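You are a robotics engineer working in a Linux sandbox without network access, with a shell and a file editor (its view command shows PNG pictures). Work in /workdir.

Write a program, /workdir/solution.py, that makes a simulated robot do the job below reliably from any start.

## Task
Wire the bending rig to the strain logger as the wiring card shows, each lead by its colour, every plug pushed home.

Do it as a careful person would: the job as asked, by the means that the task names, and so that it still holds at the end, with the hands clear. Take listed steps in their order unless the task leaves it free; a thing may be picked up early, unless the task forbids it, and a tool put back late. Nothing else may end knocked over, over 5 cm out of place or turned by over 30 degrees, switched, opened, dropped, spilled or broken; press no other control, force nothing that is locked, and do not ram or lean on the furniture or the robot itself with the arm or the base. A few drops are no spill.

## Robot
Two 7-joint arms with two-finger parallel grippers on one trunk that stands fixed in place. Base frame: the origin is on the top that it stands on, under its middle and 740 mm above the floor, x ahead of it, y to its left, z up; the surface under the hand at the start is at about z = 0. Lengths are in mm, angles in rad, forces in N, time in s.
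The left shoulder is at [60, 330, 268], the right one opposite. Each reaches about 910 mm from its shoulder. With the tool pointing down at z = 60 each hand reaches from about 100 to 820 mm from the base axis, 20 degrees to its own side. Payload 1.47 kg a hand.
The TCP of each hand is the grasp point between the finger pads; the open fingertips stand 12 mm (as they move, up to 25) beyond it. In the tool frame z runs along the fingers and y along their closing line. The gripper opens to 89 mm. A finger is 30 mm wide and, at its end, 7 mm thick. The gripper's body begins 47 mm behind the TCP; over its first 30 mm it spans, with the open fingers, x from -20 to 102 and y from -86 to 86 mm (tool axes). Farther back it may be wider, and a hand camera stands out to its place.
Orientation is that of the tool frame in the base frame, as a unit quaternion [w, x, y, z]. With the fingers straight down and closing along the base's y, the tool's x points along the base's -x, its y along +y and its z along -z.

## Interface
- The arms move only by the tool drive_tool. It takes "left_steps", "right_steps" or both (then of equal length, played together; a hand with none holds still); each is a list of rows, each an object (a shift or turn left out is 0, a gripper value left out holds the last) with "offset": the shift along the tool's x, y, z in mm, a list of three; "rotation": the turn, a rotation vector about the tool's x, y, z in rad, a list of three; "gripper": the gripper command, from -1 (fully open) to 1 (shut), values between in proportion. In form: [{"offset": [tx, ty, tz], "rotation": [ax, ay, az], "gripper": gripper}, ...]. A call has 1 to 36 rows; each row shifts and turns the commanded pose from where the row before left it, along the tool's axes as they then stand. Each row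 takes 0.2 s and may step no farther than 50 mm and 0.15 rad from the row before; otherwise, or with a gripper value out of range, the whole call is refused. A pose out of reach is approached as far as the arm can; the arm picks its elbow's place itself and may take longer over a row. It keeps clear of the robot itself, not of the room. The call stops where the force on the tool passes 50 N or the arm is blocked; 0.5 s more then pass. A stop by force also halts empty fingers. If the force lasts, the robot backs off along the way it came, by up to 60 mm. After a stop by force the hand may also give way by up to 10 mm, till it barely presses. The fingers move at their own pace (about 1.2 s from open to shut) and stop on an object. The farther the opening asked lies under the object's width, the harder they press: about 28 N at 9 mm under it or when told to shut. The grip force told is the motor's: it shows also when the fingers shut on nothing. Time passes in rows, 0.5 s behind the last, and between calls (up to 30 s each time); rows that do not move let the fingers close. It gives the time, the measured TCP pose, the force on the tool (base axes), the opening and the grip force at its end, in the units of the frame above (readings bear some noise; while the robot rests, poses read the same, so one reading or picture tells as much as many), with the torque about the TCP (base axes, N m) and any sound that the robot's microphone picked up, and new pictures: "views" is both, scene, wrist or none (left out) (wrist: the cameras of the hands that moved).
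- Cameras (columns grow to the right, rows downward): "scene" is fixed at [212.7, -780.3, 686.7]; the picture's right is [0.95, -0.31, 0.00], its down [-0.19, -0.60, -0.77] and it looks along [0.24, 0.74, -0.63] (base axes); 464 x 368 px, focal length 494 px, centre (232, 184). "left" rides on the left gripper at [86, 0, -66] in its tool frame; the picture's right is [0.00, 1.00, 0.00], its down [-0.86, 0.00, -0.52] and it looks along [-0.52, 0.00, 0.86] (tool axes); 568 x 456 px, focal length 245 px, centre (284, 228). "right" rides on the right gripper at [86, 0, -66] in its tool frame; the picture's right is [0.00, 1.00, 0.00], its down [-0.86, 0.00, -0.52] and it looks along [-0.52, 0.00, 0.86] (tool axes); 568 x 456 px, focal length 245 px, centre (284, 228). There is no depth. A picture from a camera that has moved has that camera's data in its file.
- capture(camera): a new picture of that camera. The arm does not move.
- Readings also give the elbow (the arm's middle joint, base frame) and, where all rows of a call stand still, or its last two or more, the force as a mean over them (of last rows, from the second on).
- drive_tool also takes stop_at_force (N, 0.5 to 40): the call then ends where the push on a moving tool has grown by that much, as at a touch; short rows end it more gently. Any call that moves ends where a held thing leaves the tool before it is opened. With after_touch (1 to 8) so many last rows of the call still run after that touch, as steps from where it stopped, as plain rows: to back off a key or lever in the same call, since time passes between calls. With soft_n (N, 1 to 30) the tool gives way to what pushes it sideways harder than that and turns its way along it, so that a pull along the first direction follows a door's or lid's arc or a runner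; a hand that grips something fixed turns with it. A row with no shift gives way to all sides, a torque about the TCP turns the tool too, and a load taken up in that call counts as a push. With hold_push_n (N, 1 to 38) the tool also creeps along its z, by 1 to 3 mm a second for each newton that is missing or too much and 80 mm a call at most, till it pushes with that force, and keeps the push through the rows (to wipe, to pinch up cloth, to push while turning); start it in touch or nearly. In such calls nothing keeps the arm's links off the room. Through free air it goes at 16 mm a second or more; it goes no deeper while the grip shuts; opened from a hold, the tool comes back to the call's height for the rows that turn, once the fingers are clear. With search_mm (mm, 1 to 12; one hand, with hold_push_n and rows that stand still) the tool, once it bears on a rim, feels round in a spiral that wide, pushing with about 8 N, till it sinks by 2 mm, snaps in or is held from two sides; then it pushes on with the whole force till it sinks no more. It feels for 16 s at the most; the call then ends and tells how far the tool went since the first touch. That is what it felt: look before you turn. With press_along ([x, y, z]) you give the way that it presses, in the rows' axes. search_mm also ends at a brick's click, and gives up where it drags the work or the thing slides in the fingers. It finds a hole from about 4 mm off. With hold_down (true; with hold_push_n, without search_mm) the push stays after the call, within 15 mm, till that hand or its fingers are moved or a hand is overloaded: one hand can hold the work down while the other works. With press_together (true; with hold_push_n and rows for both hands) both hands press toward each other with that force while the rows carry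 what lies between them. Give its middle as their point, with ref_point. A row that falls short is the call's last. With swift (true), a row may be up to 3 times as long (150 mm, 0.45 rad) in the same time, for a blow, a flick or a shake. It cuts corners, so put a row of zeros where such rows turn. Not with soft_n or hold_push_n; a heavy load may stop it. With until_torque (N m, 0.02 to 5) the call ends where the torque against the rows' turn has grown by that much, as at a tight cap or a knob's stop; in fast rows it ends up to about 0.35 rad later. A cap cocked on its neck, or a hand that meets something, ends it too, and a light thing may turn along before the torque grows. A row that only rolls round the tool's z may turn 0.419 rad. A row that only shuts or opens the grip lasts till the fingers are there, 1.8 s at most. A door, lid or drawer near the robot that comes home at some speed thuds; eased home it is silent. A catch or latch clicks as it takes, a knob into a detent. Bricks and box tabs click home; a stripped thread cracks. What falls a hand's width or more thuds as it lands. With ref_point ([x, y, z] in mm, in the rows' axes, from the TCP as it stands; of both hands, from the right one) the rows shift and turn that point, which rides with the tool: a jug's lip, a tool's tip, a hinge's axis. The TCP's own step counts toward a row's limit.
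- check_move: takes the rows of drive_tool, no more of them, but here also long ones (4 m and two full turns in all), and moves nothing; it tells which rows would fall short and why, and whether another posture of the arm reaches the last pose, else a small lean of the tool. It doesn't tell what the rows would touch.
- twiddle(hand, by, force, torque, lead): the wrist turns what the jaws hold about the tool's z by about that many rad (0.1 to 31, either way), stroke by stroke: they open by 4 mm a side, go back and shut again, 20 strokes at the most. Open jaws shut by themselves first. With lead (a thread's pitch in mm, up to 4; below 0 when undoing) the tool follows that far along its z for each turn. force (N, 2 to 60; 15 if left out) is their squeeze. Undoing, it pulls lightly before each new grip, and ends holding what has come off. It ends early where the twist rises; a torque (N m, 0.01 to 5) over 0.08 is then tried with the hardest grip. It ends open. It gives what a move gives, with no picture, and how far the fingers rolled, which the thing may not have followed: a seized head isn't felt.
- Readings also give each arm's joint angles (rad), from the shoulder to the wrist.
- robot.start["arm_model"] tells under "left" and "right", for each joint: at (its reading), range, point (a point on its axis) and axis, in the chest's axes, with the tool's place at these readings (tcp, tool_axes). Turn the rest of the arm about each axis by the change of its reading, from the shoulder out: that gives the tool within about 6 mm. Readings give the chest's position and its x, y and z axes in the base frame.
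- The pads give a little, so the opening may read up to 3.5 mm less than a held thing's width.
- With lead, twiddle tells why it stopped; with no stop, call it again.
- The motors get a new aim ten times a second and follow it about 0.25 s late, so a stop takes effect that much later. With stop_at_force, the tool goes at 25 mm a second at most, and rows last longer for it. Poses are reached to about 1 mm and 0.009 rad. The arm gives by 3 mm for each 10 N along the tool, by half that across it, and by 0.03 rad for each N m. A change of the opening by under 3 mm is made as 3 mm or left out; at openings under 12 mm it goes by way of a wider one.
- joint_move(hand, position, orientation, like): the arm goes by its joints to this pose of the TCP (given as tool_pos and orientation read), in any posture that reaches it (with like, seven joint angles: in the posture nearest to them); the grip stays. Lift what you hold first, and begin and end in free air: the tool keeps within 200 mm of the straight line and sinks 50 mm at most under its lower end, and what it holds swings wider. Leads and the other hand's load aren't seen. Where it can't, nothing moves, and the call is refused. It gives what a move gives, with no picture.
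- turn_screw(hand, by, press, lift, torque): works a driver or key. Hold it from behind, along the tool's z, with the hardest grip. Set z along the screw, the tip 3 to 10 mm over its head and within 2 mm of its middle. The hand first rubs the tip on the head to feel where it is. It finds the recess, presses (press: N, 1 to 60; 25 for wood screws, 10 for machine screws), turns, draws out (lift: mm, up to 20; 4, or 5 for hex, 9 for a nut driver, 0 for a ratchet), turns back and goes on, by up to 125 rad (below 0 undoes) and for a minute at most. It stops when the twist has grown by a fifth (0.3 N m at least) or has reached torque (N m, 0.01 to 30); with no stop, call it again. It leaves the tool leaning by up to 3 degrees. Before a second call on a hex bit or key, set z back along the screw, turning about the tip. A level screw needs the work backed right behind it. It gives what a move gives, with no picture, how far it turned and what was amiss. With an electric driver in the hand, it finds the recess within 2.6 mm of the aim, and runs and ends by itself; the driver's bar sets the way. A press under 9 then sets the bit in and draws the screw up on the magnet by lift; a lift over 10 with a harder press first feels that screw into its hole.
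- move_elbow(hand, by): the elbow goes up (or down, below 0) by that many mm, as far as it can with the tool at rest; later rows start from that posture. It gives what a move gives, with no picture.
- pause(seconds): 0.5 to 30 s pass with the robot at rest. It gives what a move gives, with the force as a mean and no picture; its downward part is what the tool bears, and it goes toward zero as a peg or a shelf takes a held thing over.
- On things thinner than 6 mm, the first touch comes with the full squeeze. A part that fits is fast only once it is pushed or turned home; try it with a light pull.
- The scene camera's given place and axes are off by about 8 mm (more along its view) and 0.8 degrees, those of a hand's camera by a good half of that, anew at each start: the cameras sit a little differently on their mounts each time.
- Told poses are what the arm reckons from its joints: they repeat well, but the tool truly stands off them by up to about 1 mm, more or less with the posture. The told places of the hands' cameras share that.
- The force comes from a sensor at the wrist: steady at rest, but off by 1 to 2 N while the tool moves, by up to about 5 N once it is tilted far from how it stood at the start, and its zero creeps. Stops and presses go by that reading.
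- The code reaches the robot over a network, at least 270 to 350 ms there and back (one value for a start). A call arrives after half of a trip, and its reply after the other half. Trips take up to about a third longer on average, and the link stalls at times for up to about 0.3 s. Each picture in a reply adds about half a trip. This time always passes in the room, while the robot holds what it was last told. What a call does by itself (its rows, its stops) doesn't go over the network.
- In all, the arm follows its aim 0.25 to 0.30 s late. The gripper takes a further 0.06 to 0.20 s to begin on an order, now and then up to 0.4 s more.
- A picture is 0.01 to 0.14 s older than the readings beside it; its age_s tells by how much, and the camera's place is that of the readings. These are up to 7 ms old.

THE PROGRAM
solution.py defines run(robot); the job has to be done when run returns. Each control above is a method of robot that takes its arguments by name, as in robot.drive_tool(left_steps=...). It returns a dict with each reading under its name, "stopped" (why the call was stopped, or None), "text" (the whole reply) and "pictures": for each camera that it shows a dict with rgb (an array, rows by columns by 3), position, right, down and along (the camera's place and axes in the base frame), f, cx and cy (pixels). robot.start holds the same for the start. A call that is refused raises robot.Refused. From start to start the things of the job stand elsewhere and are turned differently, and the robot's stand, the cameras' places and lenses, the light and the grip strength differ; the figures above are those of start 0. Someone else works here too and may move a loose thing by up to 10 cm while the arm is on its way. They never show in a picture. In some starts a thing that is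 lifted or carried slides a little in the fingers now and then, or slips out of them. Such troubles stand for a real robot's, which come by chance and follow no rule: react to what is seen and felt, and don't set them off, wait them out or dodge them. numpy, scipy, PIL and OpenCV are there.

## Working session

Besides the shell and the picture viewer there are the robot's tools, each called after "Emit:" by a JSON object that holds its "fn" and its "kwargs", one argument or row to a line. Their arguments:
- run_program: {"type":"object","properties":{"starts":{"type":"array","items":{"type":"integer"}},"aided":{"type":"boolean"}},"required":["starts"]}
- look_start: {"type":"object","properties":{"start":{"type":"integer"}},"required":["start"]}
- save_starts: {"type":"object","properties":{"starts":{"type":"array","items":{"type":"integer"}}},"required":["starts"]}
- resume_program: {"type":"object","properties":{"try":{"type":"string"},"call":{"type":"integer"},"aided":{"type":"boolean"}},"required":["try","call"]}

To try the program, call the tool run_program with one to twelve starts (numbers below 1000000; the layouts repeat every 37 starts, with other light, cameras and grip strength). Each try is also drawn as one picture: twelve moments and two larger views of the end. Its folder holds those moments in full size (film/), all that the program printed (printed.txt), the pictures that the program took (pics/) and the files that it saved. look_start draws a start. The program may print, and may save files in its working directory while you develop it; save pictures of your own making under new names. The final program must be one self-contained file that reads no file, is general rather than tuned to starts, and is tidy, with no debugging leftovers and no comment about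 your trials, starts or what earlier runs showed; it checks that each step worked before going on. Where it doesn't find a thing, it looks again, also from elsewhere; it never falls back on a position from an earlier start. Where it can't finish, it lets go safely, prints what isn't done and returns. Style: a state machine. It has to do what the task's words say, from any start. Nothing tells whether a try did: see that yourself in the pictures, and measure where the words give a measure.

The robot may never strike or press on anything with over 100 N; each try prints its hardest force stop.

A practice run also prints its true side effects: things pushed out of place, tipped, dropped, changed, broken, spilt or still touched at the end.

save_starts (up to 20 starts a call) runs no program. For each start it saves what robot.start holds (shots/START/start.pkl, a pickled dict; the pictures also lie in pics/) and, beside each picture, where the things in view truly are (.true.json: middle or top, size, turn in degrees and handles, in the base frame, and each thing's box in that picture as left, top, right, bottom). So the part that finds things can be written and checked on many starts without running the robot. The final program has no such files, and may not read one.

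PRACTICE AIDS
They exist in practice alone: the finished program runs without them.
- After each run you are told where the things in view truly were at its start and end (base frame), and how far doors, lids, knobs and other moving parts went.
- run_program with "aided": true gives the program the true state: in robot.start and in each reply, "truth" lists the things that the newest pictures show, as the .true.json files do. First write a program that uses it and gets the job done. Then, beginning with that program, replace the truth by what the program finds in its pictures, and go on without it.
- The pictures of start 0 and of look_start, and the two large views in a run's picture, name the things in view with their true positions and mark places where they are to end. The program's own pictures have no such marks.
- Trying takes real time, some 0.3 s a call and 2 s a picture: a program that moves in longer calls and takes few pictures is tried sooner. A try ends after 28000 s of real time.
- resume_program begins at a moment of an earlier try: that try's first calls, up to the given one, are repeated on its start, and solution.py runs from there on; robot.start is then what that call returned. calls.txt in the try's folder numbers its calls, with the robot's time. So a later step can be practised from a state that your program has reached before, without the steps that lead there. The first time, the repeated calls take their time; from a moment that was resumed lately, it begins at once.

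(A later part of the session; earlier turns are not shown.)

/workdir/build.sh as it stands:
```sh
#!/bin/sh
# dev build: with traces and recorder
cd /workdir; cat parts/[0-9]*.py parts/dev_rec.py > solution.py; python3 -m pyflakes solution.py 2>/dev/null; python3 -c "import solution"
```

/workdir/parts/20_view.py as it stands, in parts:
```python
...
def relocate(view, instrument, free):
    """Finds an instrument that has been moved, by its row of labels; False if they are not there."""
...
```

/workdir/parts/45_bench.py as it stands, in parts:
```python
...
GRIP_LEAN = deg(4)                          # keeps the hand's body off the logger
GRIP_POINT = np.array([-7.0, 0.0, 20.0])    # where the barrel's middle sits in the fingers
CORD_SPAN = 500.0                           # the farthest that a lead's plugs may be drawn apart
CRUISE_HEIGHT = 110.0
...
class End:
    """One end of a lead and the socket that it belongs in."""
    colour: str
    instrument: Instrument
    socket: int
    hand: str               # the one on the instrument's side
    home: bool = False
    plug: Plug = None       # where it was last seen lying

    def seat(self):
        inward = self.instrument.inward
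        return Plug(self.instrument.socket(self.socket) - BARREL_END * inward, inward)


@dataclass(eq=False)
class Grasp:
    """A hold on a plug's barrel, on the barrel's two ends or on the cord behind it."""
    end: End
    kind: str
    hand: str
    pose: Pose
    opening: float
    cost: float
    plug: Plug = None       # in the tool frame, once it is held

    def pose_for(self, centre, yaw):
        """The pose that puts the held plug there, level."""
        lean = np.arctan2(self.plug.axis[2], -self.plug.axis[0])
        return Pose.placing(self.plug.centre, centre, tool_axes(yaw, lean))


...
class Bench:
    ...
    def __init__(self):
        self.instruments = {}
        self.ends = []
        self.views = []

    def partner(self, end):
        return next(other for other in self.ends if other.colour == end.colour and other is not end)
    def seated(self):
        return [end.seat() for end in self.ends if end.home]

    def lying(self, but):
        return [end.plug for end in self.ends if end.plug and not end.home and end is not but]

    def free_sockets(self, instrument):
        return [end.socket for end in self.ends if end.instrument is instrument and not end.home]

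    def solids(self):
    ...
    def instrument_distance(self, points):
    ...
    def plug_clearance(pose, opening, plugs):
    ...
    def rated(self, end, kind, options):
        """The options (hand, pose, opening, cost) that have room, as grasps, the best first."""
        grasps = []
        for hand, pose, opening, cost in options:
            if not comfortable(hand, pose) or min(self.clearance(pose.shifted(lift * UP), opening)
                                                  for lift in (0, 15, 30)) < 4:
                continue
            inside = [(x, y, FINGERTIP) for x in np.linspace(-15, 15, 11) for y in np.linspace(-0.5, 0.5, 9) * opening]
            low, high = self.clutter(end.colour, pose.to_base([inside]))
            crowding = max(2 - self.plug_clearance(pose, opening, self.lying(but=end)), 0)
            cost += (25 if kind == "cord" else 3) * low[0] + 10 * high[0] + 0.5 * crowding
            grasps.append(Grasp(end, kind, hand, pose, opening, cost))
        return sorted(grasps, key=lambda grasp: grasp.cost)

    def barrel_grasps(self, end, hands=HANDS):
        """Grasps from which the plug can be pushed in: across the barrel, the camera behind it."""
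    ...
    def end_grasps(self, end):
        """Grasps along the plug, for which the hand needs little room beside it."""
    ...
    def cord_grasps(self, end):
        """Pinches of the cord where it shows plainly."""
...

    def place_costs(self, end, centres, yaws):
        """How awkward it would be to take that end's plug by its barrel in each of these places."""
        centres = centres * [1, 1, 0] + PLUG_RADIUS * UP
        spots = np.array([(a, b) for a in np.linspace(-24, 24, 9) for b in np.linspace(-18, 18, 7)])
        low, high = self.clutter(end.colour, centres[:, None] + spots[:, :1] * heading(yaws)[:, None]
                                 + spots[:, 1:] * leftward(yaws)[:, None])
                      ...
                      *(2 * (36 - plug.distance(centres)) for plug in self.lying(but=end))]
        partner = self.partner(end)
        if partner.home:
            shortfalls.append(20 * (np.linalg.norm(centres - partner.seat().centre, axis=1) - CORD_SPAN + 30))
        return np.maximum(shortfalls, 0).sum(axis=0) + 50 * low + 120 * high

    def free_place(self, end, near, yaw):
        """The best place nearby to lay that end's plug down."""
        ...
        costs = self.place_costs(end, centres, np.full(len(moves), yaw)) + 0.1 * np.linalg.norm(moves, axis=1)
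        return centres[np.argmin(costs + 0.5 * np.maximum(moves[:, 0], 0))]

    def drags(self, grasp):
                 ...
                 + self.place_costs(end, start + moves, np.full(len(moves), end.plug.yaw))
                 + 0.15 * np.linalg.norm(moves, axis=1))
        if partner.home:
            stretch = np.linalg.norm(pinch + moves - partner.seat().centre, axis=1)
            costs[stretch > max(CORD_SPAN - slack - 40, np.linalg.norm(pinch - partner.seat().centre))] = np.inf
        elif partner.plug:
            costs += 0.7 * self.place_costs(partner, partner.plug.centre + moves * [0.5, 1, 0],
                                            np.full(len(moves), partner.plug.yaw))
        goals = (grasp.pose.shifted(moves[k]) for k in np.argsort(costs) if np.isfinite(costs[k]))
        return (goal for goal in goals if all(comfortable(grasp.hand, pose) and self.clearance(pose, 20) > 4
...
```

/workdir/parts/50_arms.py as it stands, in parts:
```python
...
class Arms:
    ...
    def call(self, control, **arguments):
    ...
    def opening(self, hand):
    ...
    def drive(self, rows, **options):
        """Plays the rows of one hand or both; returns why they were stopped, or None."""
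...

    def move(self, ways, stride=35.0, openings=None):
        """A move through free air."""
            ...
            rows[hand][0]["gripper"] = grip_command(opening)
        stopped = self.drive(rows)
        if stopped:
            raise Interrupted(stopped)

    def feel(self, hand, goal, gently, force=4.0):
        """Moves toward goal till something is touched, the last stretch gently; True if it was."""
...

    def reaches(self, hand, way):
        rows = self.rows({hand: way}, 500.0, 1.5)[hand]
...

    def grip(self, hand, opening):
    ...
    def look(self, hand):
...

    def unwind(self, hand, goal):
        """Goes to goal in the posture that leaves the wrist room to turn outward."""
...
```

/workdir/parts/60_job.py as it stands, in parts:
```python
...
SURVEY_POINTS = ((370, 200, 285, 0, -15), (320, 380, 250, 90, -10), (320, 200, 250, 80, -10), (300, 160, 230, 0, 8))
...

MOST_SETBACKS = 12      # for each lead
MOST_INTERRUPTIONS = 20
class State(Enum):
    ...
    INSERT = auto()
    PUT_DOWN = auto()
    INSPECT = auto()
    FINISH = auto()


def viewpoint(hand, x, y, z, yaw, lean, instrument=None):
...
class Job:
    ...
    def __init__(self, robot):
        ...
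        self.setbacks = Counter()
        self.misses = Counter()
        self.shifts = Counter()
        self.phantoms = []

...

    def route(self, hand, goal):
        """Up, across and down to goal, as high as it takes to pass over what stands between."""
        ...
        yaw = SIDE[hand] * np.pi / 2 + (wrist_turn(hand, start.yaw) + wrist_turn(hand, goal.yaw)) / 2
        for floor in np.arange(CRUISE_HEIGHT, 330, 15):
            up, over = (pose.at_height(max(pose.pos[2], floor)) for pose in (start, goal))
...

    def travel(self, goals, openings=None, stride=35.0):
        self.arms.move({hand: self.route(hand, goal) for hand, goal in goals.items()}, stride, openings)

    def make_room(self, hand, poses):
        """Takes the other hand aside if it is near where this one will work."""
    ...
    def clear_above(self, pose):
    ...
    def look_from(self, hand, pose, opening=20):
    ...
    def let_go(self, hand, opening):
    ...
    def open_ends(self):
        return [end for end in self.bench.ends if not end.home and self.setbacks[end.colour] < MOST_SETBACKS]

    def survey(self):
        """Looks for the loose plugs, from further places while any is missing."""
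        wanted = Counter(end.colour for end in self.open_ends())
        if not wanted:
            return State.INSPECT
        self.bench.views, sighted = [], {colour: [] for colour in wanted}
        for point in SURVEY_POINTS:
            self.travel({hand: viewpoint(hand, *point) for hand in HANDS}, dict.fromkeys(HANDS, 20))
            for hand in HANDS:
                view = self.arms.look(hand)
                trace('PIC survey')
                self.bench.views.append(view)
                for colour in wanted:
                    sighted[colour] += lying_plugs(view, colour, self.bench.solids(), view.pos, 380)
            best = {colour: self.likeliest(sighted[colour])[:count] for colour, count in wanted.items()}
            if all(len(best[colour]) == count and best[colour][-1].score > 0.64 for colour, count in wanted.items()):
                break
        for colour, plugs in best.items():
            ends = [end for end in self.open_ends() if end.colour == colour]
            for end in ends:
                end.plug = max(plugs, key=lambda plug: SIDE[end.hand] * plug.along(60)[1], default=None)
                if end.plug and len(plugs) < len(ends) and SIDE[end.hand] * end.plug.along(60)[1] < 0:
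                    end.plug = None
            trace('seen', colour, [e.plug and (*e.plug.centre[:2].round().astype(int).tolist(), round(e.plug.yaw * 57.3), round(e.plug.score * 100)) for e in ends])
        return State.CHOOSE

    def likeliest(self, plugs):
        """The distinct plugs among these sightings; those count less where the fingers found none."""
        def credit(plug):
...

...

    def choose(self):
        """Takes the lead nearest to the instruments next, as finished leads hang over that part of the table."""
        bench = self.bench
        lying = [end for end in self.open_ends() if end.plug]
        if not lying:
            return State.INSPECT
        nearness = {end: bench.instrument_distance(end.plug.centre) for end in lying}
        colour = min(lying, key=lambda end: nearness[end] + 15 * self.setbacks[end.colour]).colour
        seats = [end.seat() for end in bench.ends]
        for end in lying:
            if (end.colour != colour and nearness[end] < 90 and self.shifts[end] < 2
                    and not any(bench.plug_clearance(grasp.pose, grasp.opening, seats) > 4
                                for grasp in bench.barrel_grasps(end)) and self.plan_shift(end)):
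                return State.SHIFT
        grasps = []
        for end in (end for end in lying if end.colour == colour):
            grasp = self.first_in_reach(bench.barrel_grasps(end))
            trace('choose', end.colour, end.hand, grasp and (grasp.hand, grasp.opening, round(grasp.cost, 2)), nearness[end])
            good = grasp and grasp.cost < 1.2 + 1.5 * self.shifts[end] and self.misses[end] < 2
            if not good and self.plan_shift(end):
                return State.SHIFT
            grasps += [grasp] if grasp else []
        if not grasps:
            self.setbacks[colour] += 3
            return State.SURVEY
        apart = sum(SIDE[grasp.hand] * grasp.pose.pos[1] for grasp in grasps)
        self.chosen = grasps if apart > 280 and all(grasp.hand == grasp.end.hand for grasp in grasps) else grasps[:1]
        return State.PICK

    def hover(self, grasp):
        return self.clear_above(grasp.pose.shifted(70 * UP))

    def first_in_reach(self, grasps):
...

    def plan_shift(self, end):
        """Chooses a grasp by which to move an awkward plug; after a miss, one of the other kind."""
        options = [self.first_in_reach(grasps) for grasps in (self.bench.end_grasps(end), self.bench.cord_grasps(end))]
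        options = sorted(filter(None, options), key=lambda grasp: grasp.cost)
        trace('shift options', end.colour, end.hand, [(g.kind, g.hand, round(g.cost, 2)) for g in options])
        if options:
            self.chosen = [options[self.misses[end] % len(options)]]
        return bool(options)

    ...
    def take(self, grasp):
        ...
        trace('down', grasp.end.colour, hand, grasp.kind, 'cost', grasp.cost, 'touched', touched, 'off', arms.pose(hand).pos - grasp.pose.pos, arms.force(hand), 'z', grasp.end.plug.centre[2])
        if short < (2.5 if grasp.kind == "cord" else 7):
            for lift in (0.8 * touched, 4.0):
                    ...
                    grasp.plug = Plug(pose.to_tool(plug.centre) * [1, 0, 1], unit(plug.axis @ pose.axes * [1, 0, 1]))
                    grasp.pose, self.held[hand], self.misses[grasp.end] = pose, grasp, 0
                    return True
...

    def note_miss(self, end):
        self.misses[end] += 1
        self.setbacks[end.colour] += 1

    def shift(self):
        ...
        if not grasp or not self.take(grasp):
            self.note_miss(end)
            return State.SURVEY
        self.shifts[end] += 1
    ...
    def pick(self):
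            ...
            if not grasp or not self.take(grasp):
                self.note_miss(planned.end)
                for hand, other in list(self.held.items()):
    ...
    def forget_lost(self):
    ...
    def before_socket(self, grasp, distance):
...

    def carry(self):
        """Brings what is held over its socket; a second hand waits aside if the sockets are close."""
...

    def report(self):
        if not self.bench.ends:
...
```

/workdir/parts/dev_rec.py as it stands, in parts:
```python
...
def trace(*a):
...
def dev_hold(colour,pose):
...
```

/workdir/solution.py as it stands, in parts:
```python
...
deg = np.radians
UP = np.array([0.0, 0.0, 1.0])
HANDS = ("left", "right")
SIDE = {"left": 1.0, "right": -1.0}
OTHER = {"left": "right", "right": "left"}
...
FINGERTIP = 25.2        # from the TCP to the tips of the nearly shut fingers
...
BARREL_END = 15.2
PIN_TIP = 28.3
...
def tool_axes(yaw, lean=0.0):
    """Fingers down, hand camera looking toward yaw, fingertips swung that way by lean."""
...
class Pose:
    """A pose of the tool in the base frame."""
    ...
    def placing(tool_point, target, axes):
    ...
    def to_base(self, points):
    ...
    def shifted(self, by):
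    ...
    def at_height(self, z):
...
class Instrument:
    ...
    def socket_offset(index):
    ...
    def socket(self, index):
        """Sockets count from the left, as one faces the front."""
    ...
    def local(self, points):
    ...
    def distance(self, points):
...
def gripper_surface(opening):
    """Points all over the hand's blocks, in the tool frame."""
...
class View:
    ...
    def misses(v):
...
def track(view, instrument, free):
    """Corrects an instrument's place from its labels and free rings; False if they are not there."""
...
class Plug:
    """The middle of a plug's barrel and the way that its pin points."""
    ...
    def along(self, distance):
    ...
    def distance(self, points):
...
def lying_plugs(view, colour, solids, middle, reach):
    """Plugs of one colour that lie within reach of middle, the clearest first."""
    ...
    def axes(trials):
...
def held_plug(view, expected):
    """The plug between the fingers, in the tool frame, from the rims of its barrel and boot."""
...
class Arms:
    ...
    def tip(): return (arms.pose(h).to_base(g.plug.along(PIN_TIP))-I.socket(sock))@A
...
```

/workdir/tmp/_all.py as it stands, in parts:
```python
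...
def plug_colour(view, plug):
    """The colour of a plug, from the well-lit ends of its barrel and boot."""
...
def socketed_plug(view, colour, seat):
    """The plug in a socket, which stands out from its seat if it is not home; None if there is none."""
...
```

```bash
cd /workdir && python3 - <<'E'
import re
def sub(path,pairs):
    s=open(path).read()
    for a,b in pairs:
        assert s.count(a)==1,(path,a,s.count(a))
        s=s.replace(a,b)
    open(path,'w').write(s)
open('ed.py','w').write('''def sub(path,pairs):
    s=open(path).read()
    for a,b in pairs:
        assert s.count(a)==1,(path,a,s.count(a))
        s=s.replace(a,b)
    open(path,'w').write(s)
def between(path,a,b,new):
    s=open(path).read(); i=s.index(a); j=s.index(b,i+1) if b else len(s)
    open(path,'w').write(s[:i]+new+s[j:])
''')
from ed import between
sub('parts/45_bench.py',[
('''    home: bool = False
''','''    socketed: bool = False  # its pin is in the socket
    home: bool = False      # and it is pushed all the way
'''),
('''        self.views = []
''','''        self.views = []
        self.missed = []    # grasps that did not work
'''),
("for end in self.ends if end.home]","for end in self.ends if end.socketed]"),
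("if end.plug and not end.home and end is not but]","if end.plug and end is not but]"),
("end.instrument is instrument and not end.home]","end.instrument is instrument and not end.socketed]"),
('''            grasps.append(Grasp(''','''            cost += 2 * sum(miss.kind == kind and np.linalg.norm(miss.pose.pos - pose.pos) < 20 for miss in self.missed)
            grasps.append(Grasp('''),
('''        if partner.home:
            shortfalls''','''        if partner.socketed:
            shortfalls'''),
('''        return centres[np.argmin(costs + 0.5 * np.maximum(moves[:, 0], 0))]
''','''        return centres[np.argmin(costs + 0.5 * np.maximum(moves[:, 0], 0) + 0.4 * self.partner_costs(end, moves))]
'''),
('''    def free_place(''','''    def partner_costs(self, end, moves):
        """The same for the lead's other plug, which the stiff cord takes along when this end is moved."""
        partner = self.partner(end)
        if not partner.plug:
            return 0.0
        return self.place_costs(partner, partner.plug.centre + moves * [0.3, 1, 0], np.full(len(moves), partner.plug.yaw))

    def free_place('''),
('''                 + 0.15 * np.linalg.norm(moves, axis=1))
        if partner.home:''','''                 + 0.7 * self.partner_costs(end, moves) + 0.15 * np.linalg.norm(moves, axis=1))
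        if partner.socketed:'''),
('''        elif partner.plug:
            costs += 0.7 * self.place_costs(partner, partner.plug.centre + moves * [0.5, 1, 0],
                                            np.full(len(moves), partner.plug.yaw))
''',''),
('''        return Plug(self.instrument.socket(self.socket) - BARREL_END * inward, inward)
''','''        return Plug(self.instrument.socket(self.socket) - BARREL_END * inward, inward)

    def gap(self, centre):
        """How far a plug with its middle there is from being home."""
        return (self.seat().centre - centre) @ self.instrument.inward
'''),
])
sub('parts/50_arms.py',[
('''    def move(self, ways, stride=35.0, openings=None):''','''    def move(self, ways, stride=35.0, openings=None, **options):'''),
('''        stopped = self.drive(rows)
''','''        stopped = self.drive(rows, **options)
'''),
('''    def reaches(''','''    def search(self, hand, way, tip):
        """Feels for a hole with the tip of the held thing, pushing lightly; True if the tip sank in."""
        stopped = self.drive({hand: [{}] * 3}, hold_push_n=10, search_mm=6, ref_point=tip.tolist(),
                             press_along=(way @ self.pose(hand).axes).tolist())
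        return "sank" in str(stopped)

    def push(self, hand, way, most, room):
        """Pushes harder step by step, till a snap is heard, the force is at its most or the room is used up.

        The arm sags as it pushes, so each step also rises, and gives way to what is felt from the side.
        """
        start, aim, force = self.pose(hand).pos, np.zeros(3), np.zeros(3)
        for _ in range(14):
            step = 2.5 * way + 0.8 * UP + np.clip(0.2 * (force - (force @ way) * way), -1, 1)
            stopped = self.drive({hand: [{"offset": (step @ self.pose(hand).axes / 2).tolist()}] * 2 + [{}]})
            force, went = self.force(hand), self.pose(hand).pos - start
            aim = went if stopped else aim + step
            trace('  step', went @ way, force @ np.column_stack([way, np.cross(UP, way), UP]))
            if stopped or "snap" in self.heard or -force @ way > most or went @ way > room:
                break
        self.drive({hand: [{"offset": ((went - aim) @ self.pose(hand).axes / 3).tolist()}] * 3})
        return -force @ way

    def reaches('''),
])
J='parts/60_job.py'
sub(J,[
("    PUT_DOWN = auto()\n","    PRESS_HOME = auto()\n    PUT_DOWN = auto()\n"),
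("        self.misses = Counter()\n","        self.colour = None      # of the lead in work\n"),
('''    def route(self, hand, goal):''','''    def route(self, hand, goal, lowest=CRUISE_HEIGHT):'''),
("np.arange(CRUISE_HEIGHT, 330, 15)","np.arange(lowest, 330, 15)"),
('''    def travel(self, goals, openings=None, stride=35.0):
        self.arms.move({hand: self.route(hand, goal) for hand, goal in goals.items()}, stride, openings)
''','''    def travel(self, goals, openings=None):
        self.arms.move({hand: self.route(hand, goal) for hand, goal in goals.items()}, openings=openings)

    def haul(self, goals, lowest=CRUISE_HEIGHT):
        """Travels with a lead: slowly, and no farther if its cord catches."""
        self.arms.move({hand: self.route(hand, goal, lowest) for hand, goal in goals.items()}, stop_at_force=SNAG_FORCE)
'''),
("MOST_SETBACKS = 12 ","SNAG_FORCE = 9.0\nHOME_GAP = 1.7          # a plug that shows more of its pin is not home\nMOST_SETBACKS = 12 "),
("if not end.home and self.setbacks[end.colour] < MOST_SETBACKS]","if not end.socketed and self.setbacks[end.colour] < MOST_SETBACKS]"),
("grasp.pose, self.held[hand], self.misses[grasp.end] = pose, grasp, 0","grasp.pose, self.held[hand] = pose, grasp"),
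('''        if short < (2.5 if grasp.kind == "cord" else 7):''','''        if short < {"barrel": 4.6, "ends": 7, "cord": 2.5}[grasp.kind]:'''),
('''    def note_miss(self, end):
        self.misses[end] += 1
        self.setbacks[end.colour] += 1
''','''    def note_miss(self, grasp):
        self.bench.missed.append(grasp)
        self.setbacks[grasp.end.colour] += 1
'''),
("            self.note_miss(end)\n","            self.note_miss(self.chosen[0])\n"),
("self.note_miss(planned.end)","self.note_miss(planned)"),
])
between(J,"    def survey(self):","    def likeliest",'''    def survey(self):
        """Looks for the loose plugs from two places, and from further ones while any is missing."""
        wanted = Counter(end.colour for end in self.open_ends())
        if not wanted:
            return State.INSPECT
        self.bench.views, sighted = [], {colour: [] for colour in wanted}
        for number, point in enumerate(SURVEY_POINTS):
            self.travel({hand: viewpoint(hand, *point) for hand in HANDS}, dict.fromkeys(HANDS, 20))
            for hand in HANDS:
                self.arms.raise_elbow(hand)
                view = self.arms.look(hand)
                trace('PIC survey')
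                self.bench.views.append(view)
                for colour in wanted:
                    sighted[colour] += lying_plugs(view, colour, self.bench.solids(), view.pos, 380)
            best = {colour: self.likeliest(sighted[colour])[:count] for colour, count in wanted.items()}
            if number and all(len(best[colour]) == wanted[colour] and best[colour][-1].score > 0.62 for colour in wanted):
                break
        for colour, plugs in best.items():
            ends = [end for end in self.open_ends() if end.colour == colour]
            for end in ends:
                end.plug = max(plugs, key=lambda plug: SIDE[end.hand] * plug.along(60)[1], default=None)
                if end.plug and len(plugs) < len(ends) and SIDE[end.hand] * end.plug.along(60)[1] < 0:
                    end.plug = None
            trace('seen', colour, [e.plug and (*e.plug.centre[:2].round().astype(int).tolist(), round(e.plug.yaw * 57.3), round(e.plug.score * 100)) for e in ends])
        return State.CHOOSE

''')
between(J,"    def choose(self):","    def hover",'''    def choose(self):
        """Takes the lead nearest to the instruments next, as finished leads hang over that part of the table."""
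        bench = self.bench
        lying = [end for end in self.open_ends() if end.plug]
        if not lying:
            return State.INSPECT
        self.colour = min(lying, key=lambda end: bench.instrument_distance(end.plug.centre)
                          + 40 * self.setbacks[end.colour] - 250 * (end.colour == self.colour)).colour
        seats = [end.seat() for end in lying if end.colour == self.colour]
        for end in lying:
            if end.colour != self.colour and not self.shifts[end] and bench.shut_in(end, seats) and self.plan_shift(end):
                return State.SHIFT
        grasps = []
        for end in (end for end in lying if end.colour == self.colour):
            grasp = self.first_in_reach(bench.barrel_grasps(end))
            trace('choose', end.colour, end.hand, grasp and (grasp.hand, grasp.opening, round(float(grasp.cost), 2)), bench.instrument_distance(end.plug.centre))
            if not (grasp and grasp.cost < 1.4 + 1.5 * self.shifts[end]) and self.plan_shift(end):
                return State.SHIFT
            grasps += [grasp] if grasp else []
        if not grasps:
            self.setbacks[self.colour] += 4
            self.colour = None
            return State.SURVEY
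        apart = sum(SIDE[grasp.hand] * grasp.pose.pos[1] for grasp in grasps)
        self.chosen = grasps if apart > 280 and all(grasp.hand == grasp.end.hand for grasp in grasps) else grasps[:1]
        return State.PICK

''')
between(J,"    def plan_shift","    # ----",'''    def plan_shift(self, end):
        """Chooses a grasp by which to move an awkward plug; False if there is none."""
        options = [self.first_in_reach(grasps) for grasps in (self.bench.end_grasps(end), self.bench.cord_grasps(end))]
        trace('shift options', end.colour, end.hand, [g and (g.kind, g.hand, round(float(g.cost), 2)) for g in options])
        self.chosen = sorted(filter(None, options), key=lambda grasp: grasp.cost)[:1]
        return bool(self.chosen)

''')
between(J,"    def carry(self):","    def report",'''    def unfinished(self):
        """The plugs that are in their sockets but not home."""
        return [end for end in self.bench.ends
                if end.socketed and not end.home and self.setbacks[end.colour] < MOST_SETBACKS + 4]

    def carry(self):
        """Brings what is held over its socket; a second hand waits aside if the sockets are close."""
        self.forget_lost()
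        if not self.held:
            return State.PRESS_HOME if self.unfinished() else State.SURVEY
        goals = {hand: self.before_socket(grasp, 30).at_height(CRUISE_HEIGHT) for hand, grasp in self.held.items()}
        first = next(iter(goals))
        if len(goals) == 2:
            second = goals[OTHER[first]]
            lacking = max(250 - (goals["left"].pos - goals["right"].pos)[1], 0)
            goals[OTHER[first]] = second.shifted(-SIDE[first] * lacking * second.axes[:, 1])
        else:
            self.make_room(first, goals.values())
        try:
            self.haul(goals)
        except Interrupted:
            trace('SNAG', [self.arms.force(h) for h in goals], [self.arms.pose(h).pos for h in goals])
            self.arms.call("pause", seconds=0.5)
            self.forget_lost()
            if len(self.held) == len(goals):
                self.give_back()
            return State.CARRY
        return State.INSERT

    def give_back(self):
        """Lays a lead that has caught on something back where it was taken."""
        self.haul({hand: grasp.pose.shifted(2 * UP) for hand, grasp in self.held.items()}, lowest=0)
        for hand, grasp in list(self.held.items()):
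            self.note_miss(grasp)
            self.let_go(hand, grasp.opening)

    def locate(self, view, instrument):
        free = self.bench.free_sockets(instrument)
        return track(view, instrument, free) or relocate(view, instrument, free)

    def insert(self):
        """Checks the socket's place and the hold on the plug, feels the pin into the hole and pushes it home."""
        arms = self.arms
        self.forget_lost()
        if not self.held:
            return State.CARRY
        hand, grasp = next(iter(self.held.items()))
        end, view = grasp.end, arms.look(hand)
        expected = end.seat().centre
        located = self.locate(view, end.instrument)
        seen = held_plug(view, grasp.plug)
        trace('PIC held', end.colour, hand, 'track', located, end.seat().centre - expected, 'hold', grasp.plug.centre, 'seen', seen.centre, np.degrees(np.arcsin(seen.axis[2])), seen.score, 'gap', arms.opening(hand), dev_hold(end.colour, arms.pose(hand)))
        if seen.score > 0.38:
            grasp.plug = seen
        if np.linalg.norm(end.seat().centre - expected) > 8:
            return State.CARRY
        if not (located and self.fit_to_insert(view, grasp)):
            self.setbacks[end.colour] += 2
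            return State.PUT_DOWN
        arms.heard = ""
        arms.move({hand: [self.before_socket(grasp, 14).at_height(arms.pose(hand).pos[2] - 10),
                          self.before_socket(grasp, 6)]}, 10)
        sank = arms.search(hand, end.instrument.inward, grasp.plug.along(PIN_TIP))
        gap = end.gap(arms.pose(hand).to_base(grasp.plug.centre))
        trace('search', sank, end.instrument.local(arms.pose(hand).to_base(grasp.plug.along(PIN_TIP))) - end.instrument.local(end.instrument.socket(end.socket)), arms.force(hand))
        if "snap" not in arms.heard:
            if gap > (9 if sank else 6):
                self.setbacks[end.colour] += 1
                grasp.tries += 1
                arms.feel(hand, arms.pose(hand).shifted(-20 * end.instrument.inward), gently=20, force=SNAG_FORCE)
                return State.CARRY if grasp.tries < 2 else State.PUT_DOWN
            arms.push(hand, end.instrument.inward, most=26, room=7.5)
        end.socketed, end.home, end.plug = True, "snap" in arms.heard, None
        trace('INSERTED', end.colour, end.hand, end.home, arms.force(hand))
        self.let_go(hand, 28)
        return State.CARRY

    def look_at_socket(self, end, aside=0):
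        left = end.instrument.socket_offset(end.socket) + aside
        view = self.look_from(end.hand, viewpoint(end.hand, -20, SIDE[end.hand] * left, 140, 0, 0, end.instrument), 70)
        return view if self.locate(view, end.instrument) else None

    def press_home(self):
        """Presses a plug that did not snap in from behind, where it can't slide through the fingers."""
        arms, end = self.arms, self.unfinished()[0]
        hand = end.hand
        self.setbacks[end.colour] += 3
        view = self.look_at_socket(end)
        plug = view and socketed_plug(view, end.colour, end.seat())
        trace('PIC press', end.colour, hand, plug and end.gap(plug.centre))
        if not plug:
            return State.INSPECT
        pose = Pose.placing(BOOT_GRIP_POINT, plug.centre, tool_axes(plug.yaw, GRIP_LEAN))
        self.travel({hand: pose.shifted(40 * UP)}, {hand: 24})
        if not arms.feel(hand, pose, gently=0, force=6) and arms.grip(hand, 0) > 5:
            trace('boot gap', arms.opening(hand), arms.force(hand))
            arms.heard = ""
            force = arms.push(hand, plug.axis, most=32, room=end.gap(plug.centre) + 6)
            end.home = "snap" in arms.heard or force > 25 and end.gap(plug.centre) < HOME_GAP
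        self.let_go(hand, 24)
        return State.CARRY

    def put_down(self):
        """Lays one held plug in a free place, to be taken afresh."""
        self.forget_lost()
        if self.held:
            hand, grasp = next(iter(self.held.items()))
            try:
                if grasp.kind == "barrel":
                    yaw = SIDE[hand] * deg(70)
                    here = self.arms.pose(hand).to_base(grasp.plug.centre)
                    goal = grasp.pose_for(self.bench.free_place(grasp.end, here, yaw), yaw)
                    self.haul({hand: self.clear_above(goal.shifted(40 * UP))})
                    self.arms.feel(hand, goal, gently=8)
            finally:
                self.let_go(hand, grasp.opening)
        return State.CARRY

    def inspect(self):
        """Looks at every socket, twice if its plug does not seem home, and takes up again what is amiss."""
        for hand in HANDS:
            ends = sorted((end for end in self.bench.ends if end.hand == hand), key=lambda end: end.socket)
            for group in (ends[:3], ends[3:]):
                view = self.look_at_socket(group[1])
                trace('PIC inspect', hand, bool(view))
                for end in group:
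                    if not self.shows_home(view, end):
                        self.judge(end)
        for end in self.open_ends():
            self.setbacks[end.colour] += 2
        return State.CARRY if self.open_ends() or self.unfinished() else State.FINISH

    @staticmethod
    def shows_home(view, end):
        plug = view and socketed_plug(view, end.colour, end.seat())
        trace('  seat', end.colour, end.home, plug and end.gap(plug.centre), plug and plug.score)
        return bool(plug) and end.home and end.gap(plug.centre) < HOME_GAP

    def judge(self, end):
        """Settles by closer looks whether a doubtful plug is home, only started or not in its socket."""
        views = list(filter(None, (self.look_at_socket(end, aside) for aside in (-12, 12))))
        gaps = [end.gap(plug.centre) for view in views if (plug := socketed_plug(view, end.colour, end.seat()))]
        trace('judge', end.colour, end.hand, len(views), gaps)
        if views:
            end.socketed = bool(gaps)
            end.home = end.home and end.socketed and np.mean(gaps) < HOME_GAP

    def finish(self):
        if self.bench.instruments:
            self.travel({hand: viewpoint(hand, 380, 240, 290, 0, 0) for hand in HANDS})
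        return None

''')
sub('parts/45_bench.py',[
("CORD_SPAN =","BOOT_GRIP_POINT = np.array([-32.5, 0.0, 18.0])  # the same, when they hold the boot behind it\nCORD_SPAN ="),
("    plug: Plug = None       # in the tool frame, once it is held\n","    plug: Plug = None       # in the tool frame, once it is held\n    tries: int = 0          # to find the hole\n"),
("    def place_costs(",'''    def shut_in(self, end, seats):
        """Whether plugs in these seats would leave the hand no room to take that end's plug."""
        if min(seat.distance(end.plug.centre) for seat in seats) > 120:
            return False
        return not any(self.plug_clearance(grasp.pose, grasp.opening, seats) > 5
                       for grasp in self.barrel_grasps(end) + self.end_grasps(end))

    def place_costs('''),
])
sub('parts/50_arms.py',[
("    def unwind(",'''    def raise_elbow(self, hand):
        if self.readings[hand + "_elbow"][2] < 440:
            trace('elbow', hand, self.readings[hand + "_elbow"])
            self.call("move_elbow", hand=hand, by=540 - self.readings[hand + "_elbow"][2])
            trace('elbow', hand, self.readings[hand + "_elbow"])

    def unwind('''),
])
sub('parts/dev_rec.py',[("            s.k+=1\n","            s.k+=1\n            if s.__dict__.get('t',0)>1150: raise SystemError('dev time cap')\n")])
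E
./build.sh; python3 -m pyflakes solution.py 2>&1 | head; python3 -c "import solution"; python3 --version; grep -l "card" shots/*/pics/*.true.json shots/*/*.true.json 2>/dev/null | head -2
```

```text
python3.13: No module named pyflakes
Python 3.13.15
```

```bash
cd /workdir && python3 - <<'E'
from ed import *
sub('parts/60_job.py',[("    def insert(self):",'''    def fit_to_insert(self, view, grasp):
        """Whether the right plug is held, and so that the hand can bring it to its seat."""
        seat, plug = grasp.end.seat(), grasp.plug
        hand = grasp.pose_for(seat.centre, seat.yaw).to_base(gripper_surface(14))
        colour = plug_colour(view, Plug(view.tool.to_base(plug.centre), view.tool.axes @ plug.axis))
        trace('fit', colour, self.bench.instrument_distance(hand).min())
        return colour == grasp.end.colour and plug.centre[2] < FINGERTIP + 0.5 and self.bench.instrument_distance(hand).min() > -6

    def insert(self):''')])
E
./build.sh; cat > lint.py <<'E'
import ast,builtins,sys
t=ast.parse(open(sys.argv[1]).read())
defs=set(dir(builtins)); uses={}; attrs=set(); meths={}
for n in ast.walk(t):
    if isinstance(n,ast.Name): (uses.setdefault(n.id,n.lineno) if isinstance(n.ctx,ast.Load) else defs.add(n.id))
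    elif isinstance(n,(ast.FunctionDef,ast.ClassDef)): defs.add(n.name); meths[n.name]=n.lineno
    elif isinstance(n,ast.arg): defs.add(n.arg)
    elif isinstance(n,ast.alias): defs.add((n.asname or n.name).split('.')[0])
    elif isinstance(n,ast.ExceptHandler) and n.name: defs.add(n.name)
    elif isinstance(n,ast.Attribute): attrs.add(n.attr)
print('undefined',{k:v for k,v in uses.items() if k not in defs})
print('unused',[k for k in defs-set(dir(builtins)) if k not in uses and k not in attrs and k.upper() not in attrs and not k.startswith('_')])
stores={n.attr for n in ast.walk(t) if isinstance(n,ast.Attribute) and isinstance(n.ctx,ast.Store)}
print('unknown attr',{n.attr for n in ast.walk(t) if isinstance(n,ast.Attribute) and ((isinstance(n.value,ast.Name) and n.value.id in('self','arms','bench','end','grasp','plug','view')) or (isinstance(n.value,ast.Attribute) and n.value.attr in('arms','bench','end','plug'))) and n.attr not in defs|stores})
E
python3 lint.py solution.py
```

```text
undefined {}
unused ['on_level']
unknown attr set()
```

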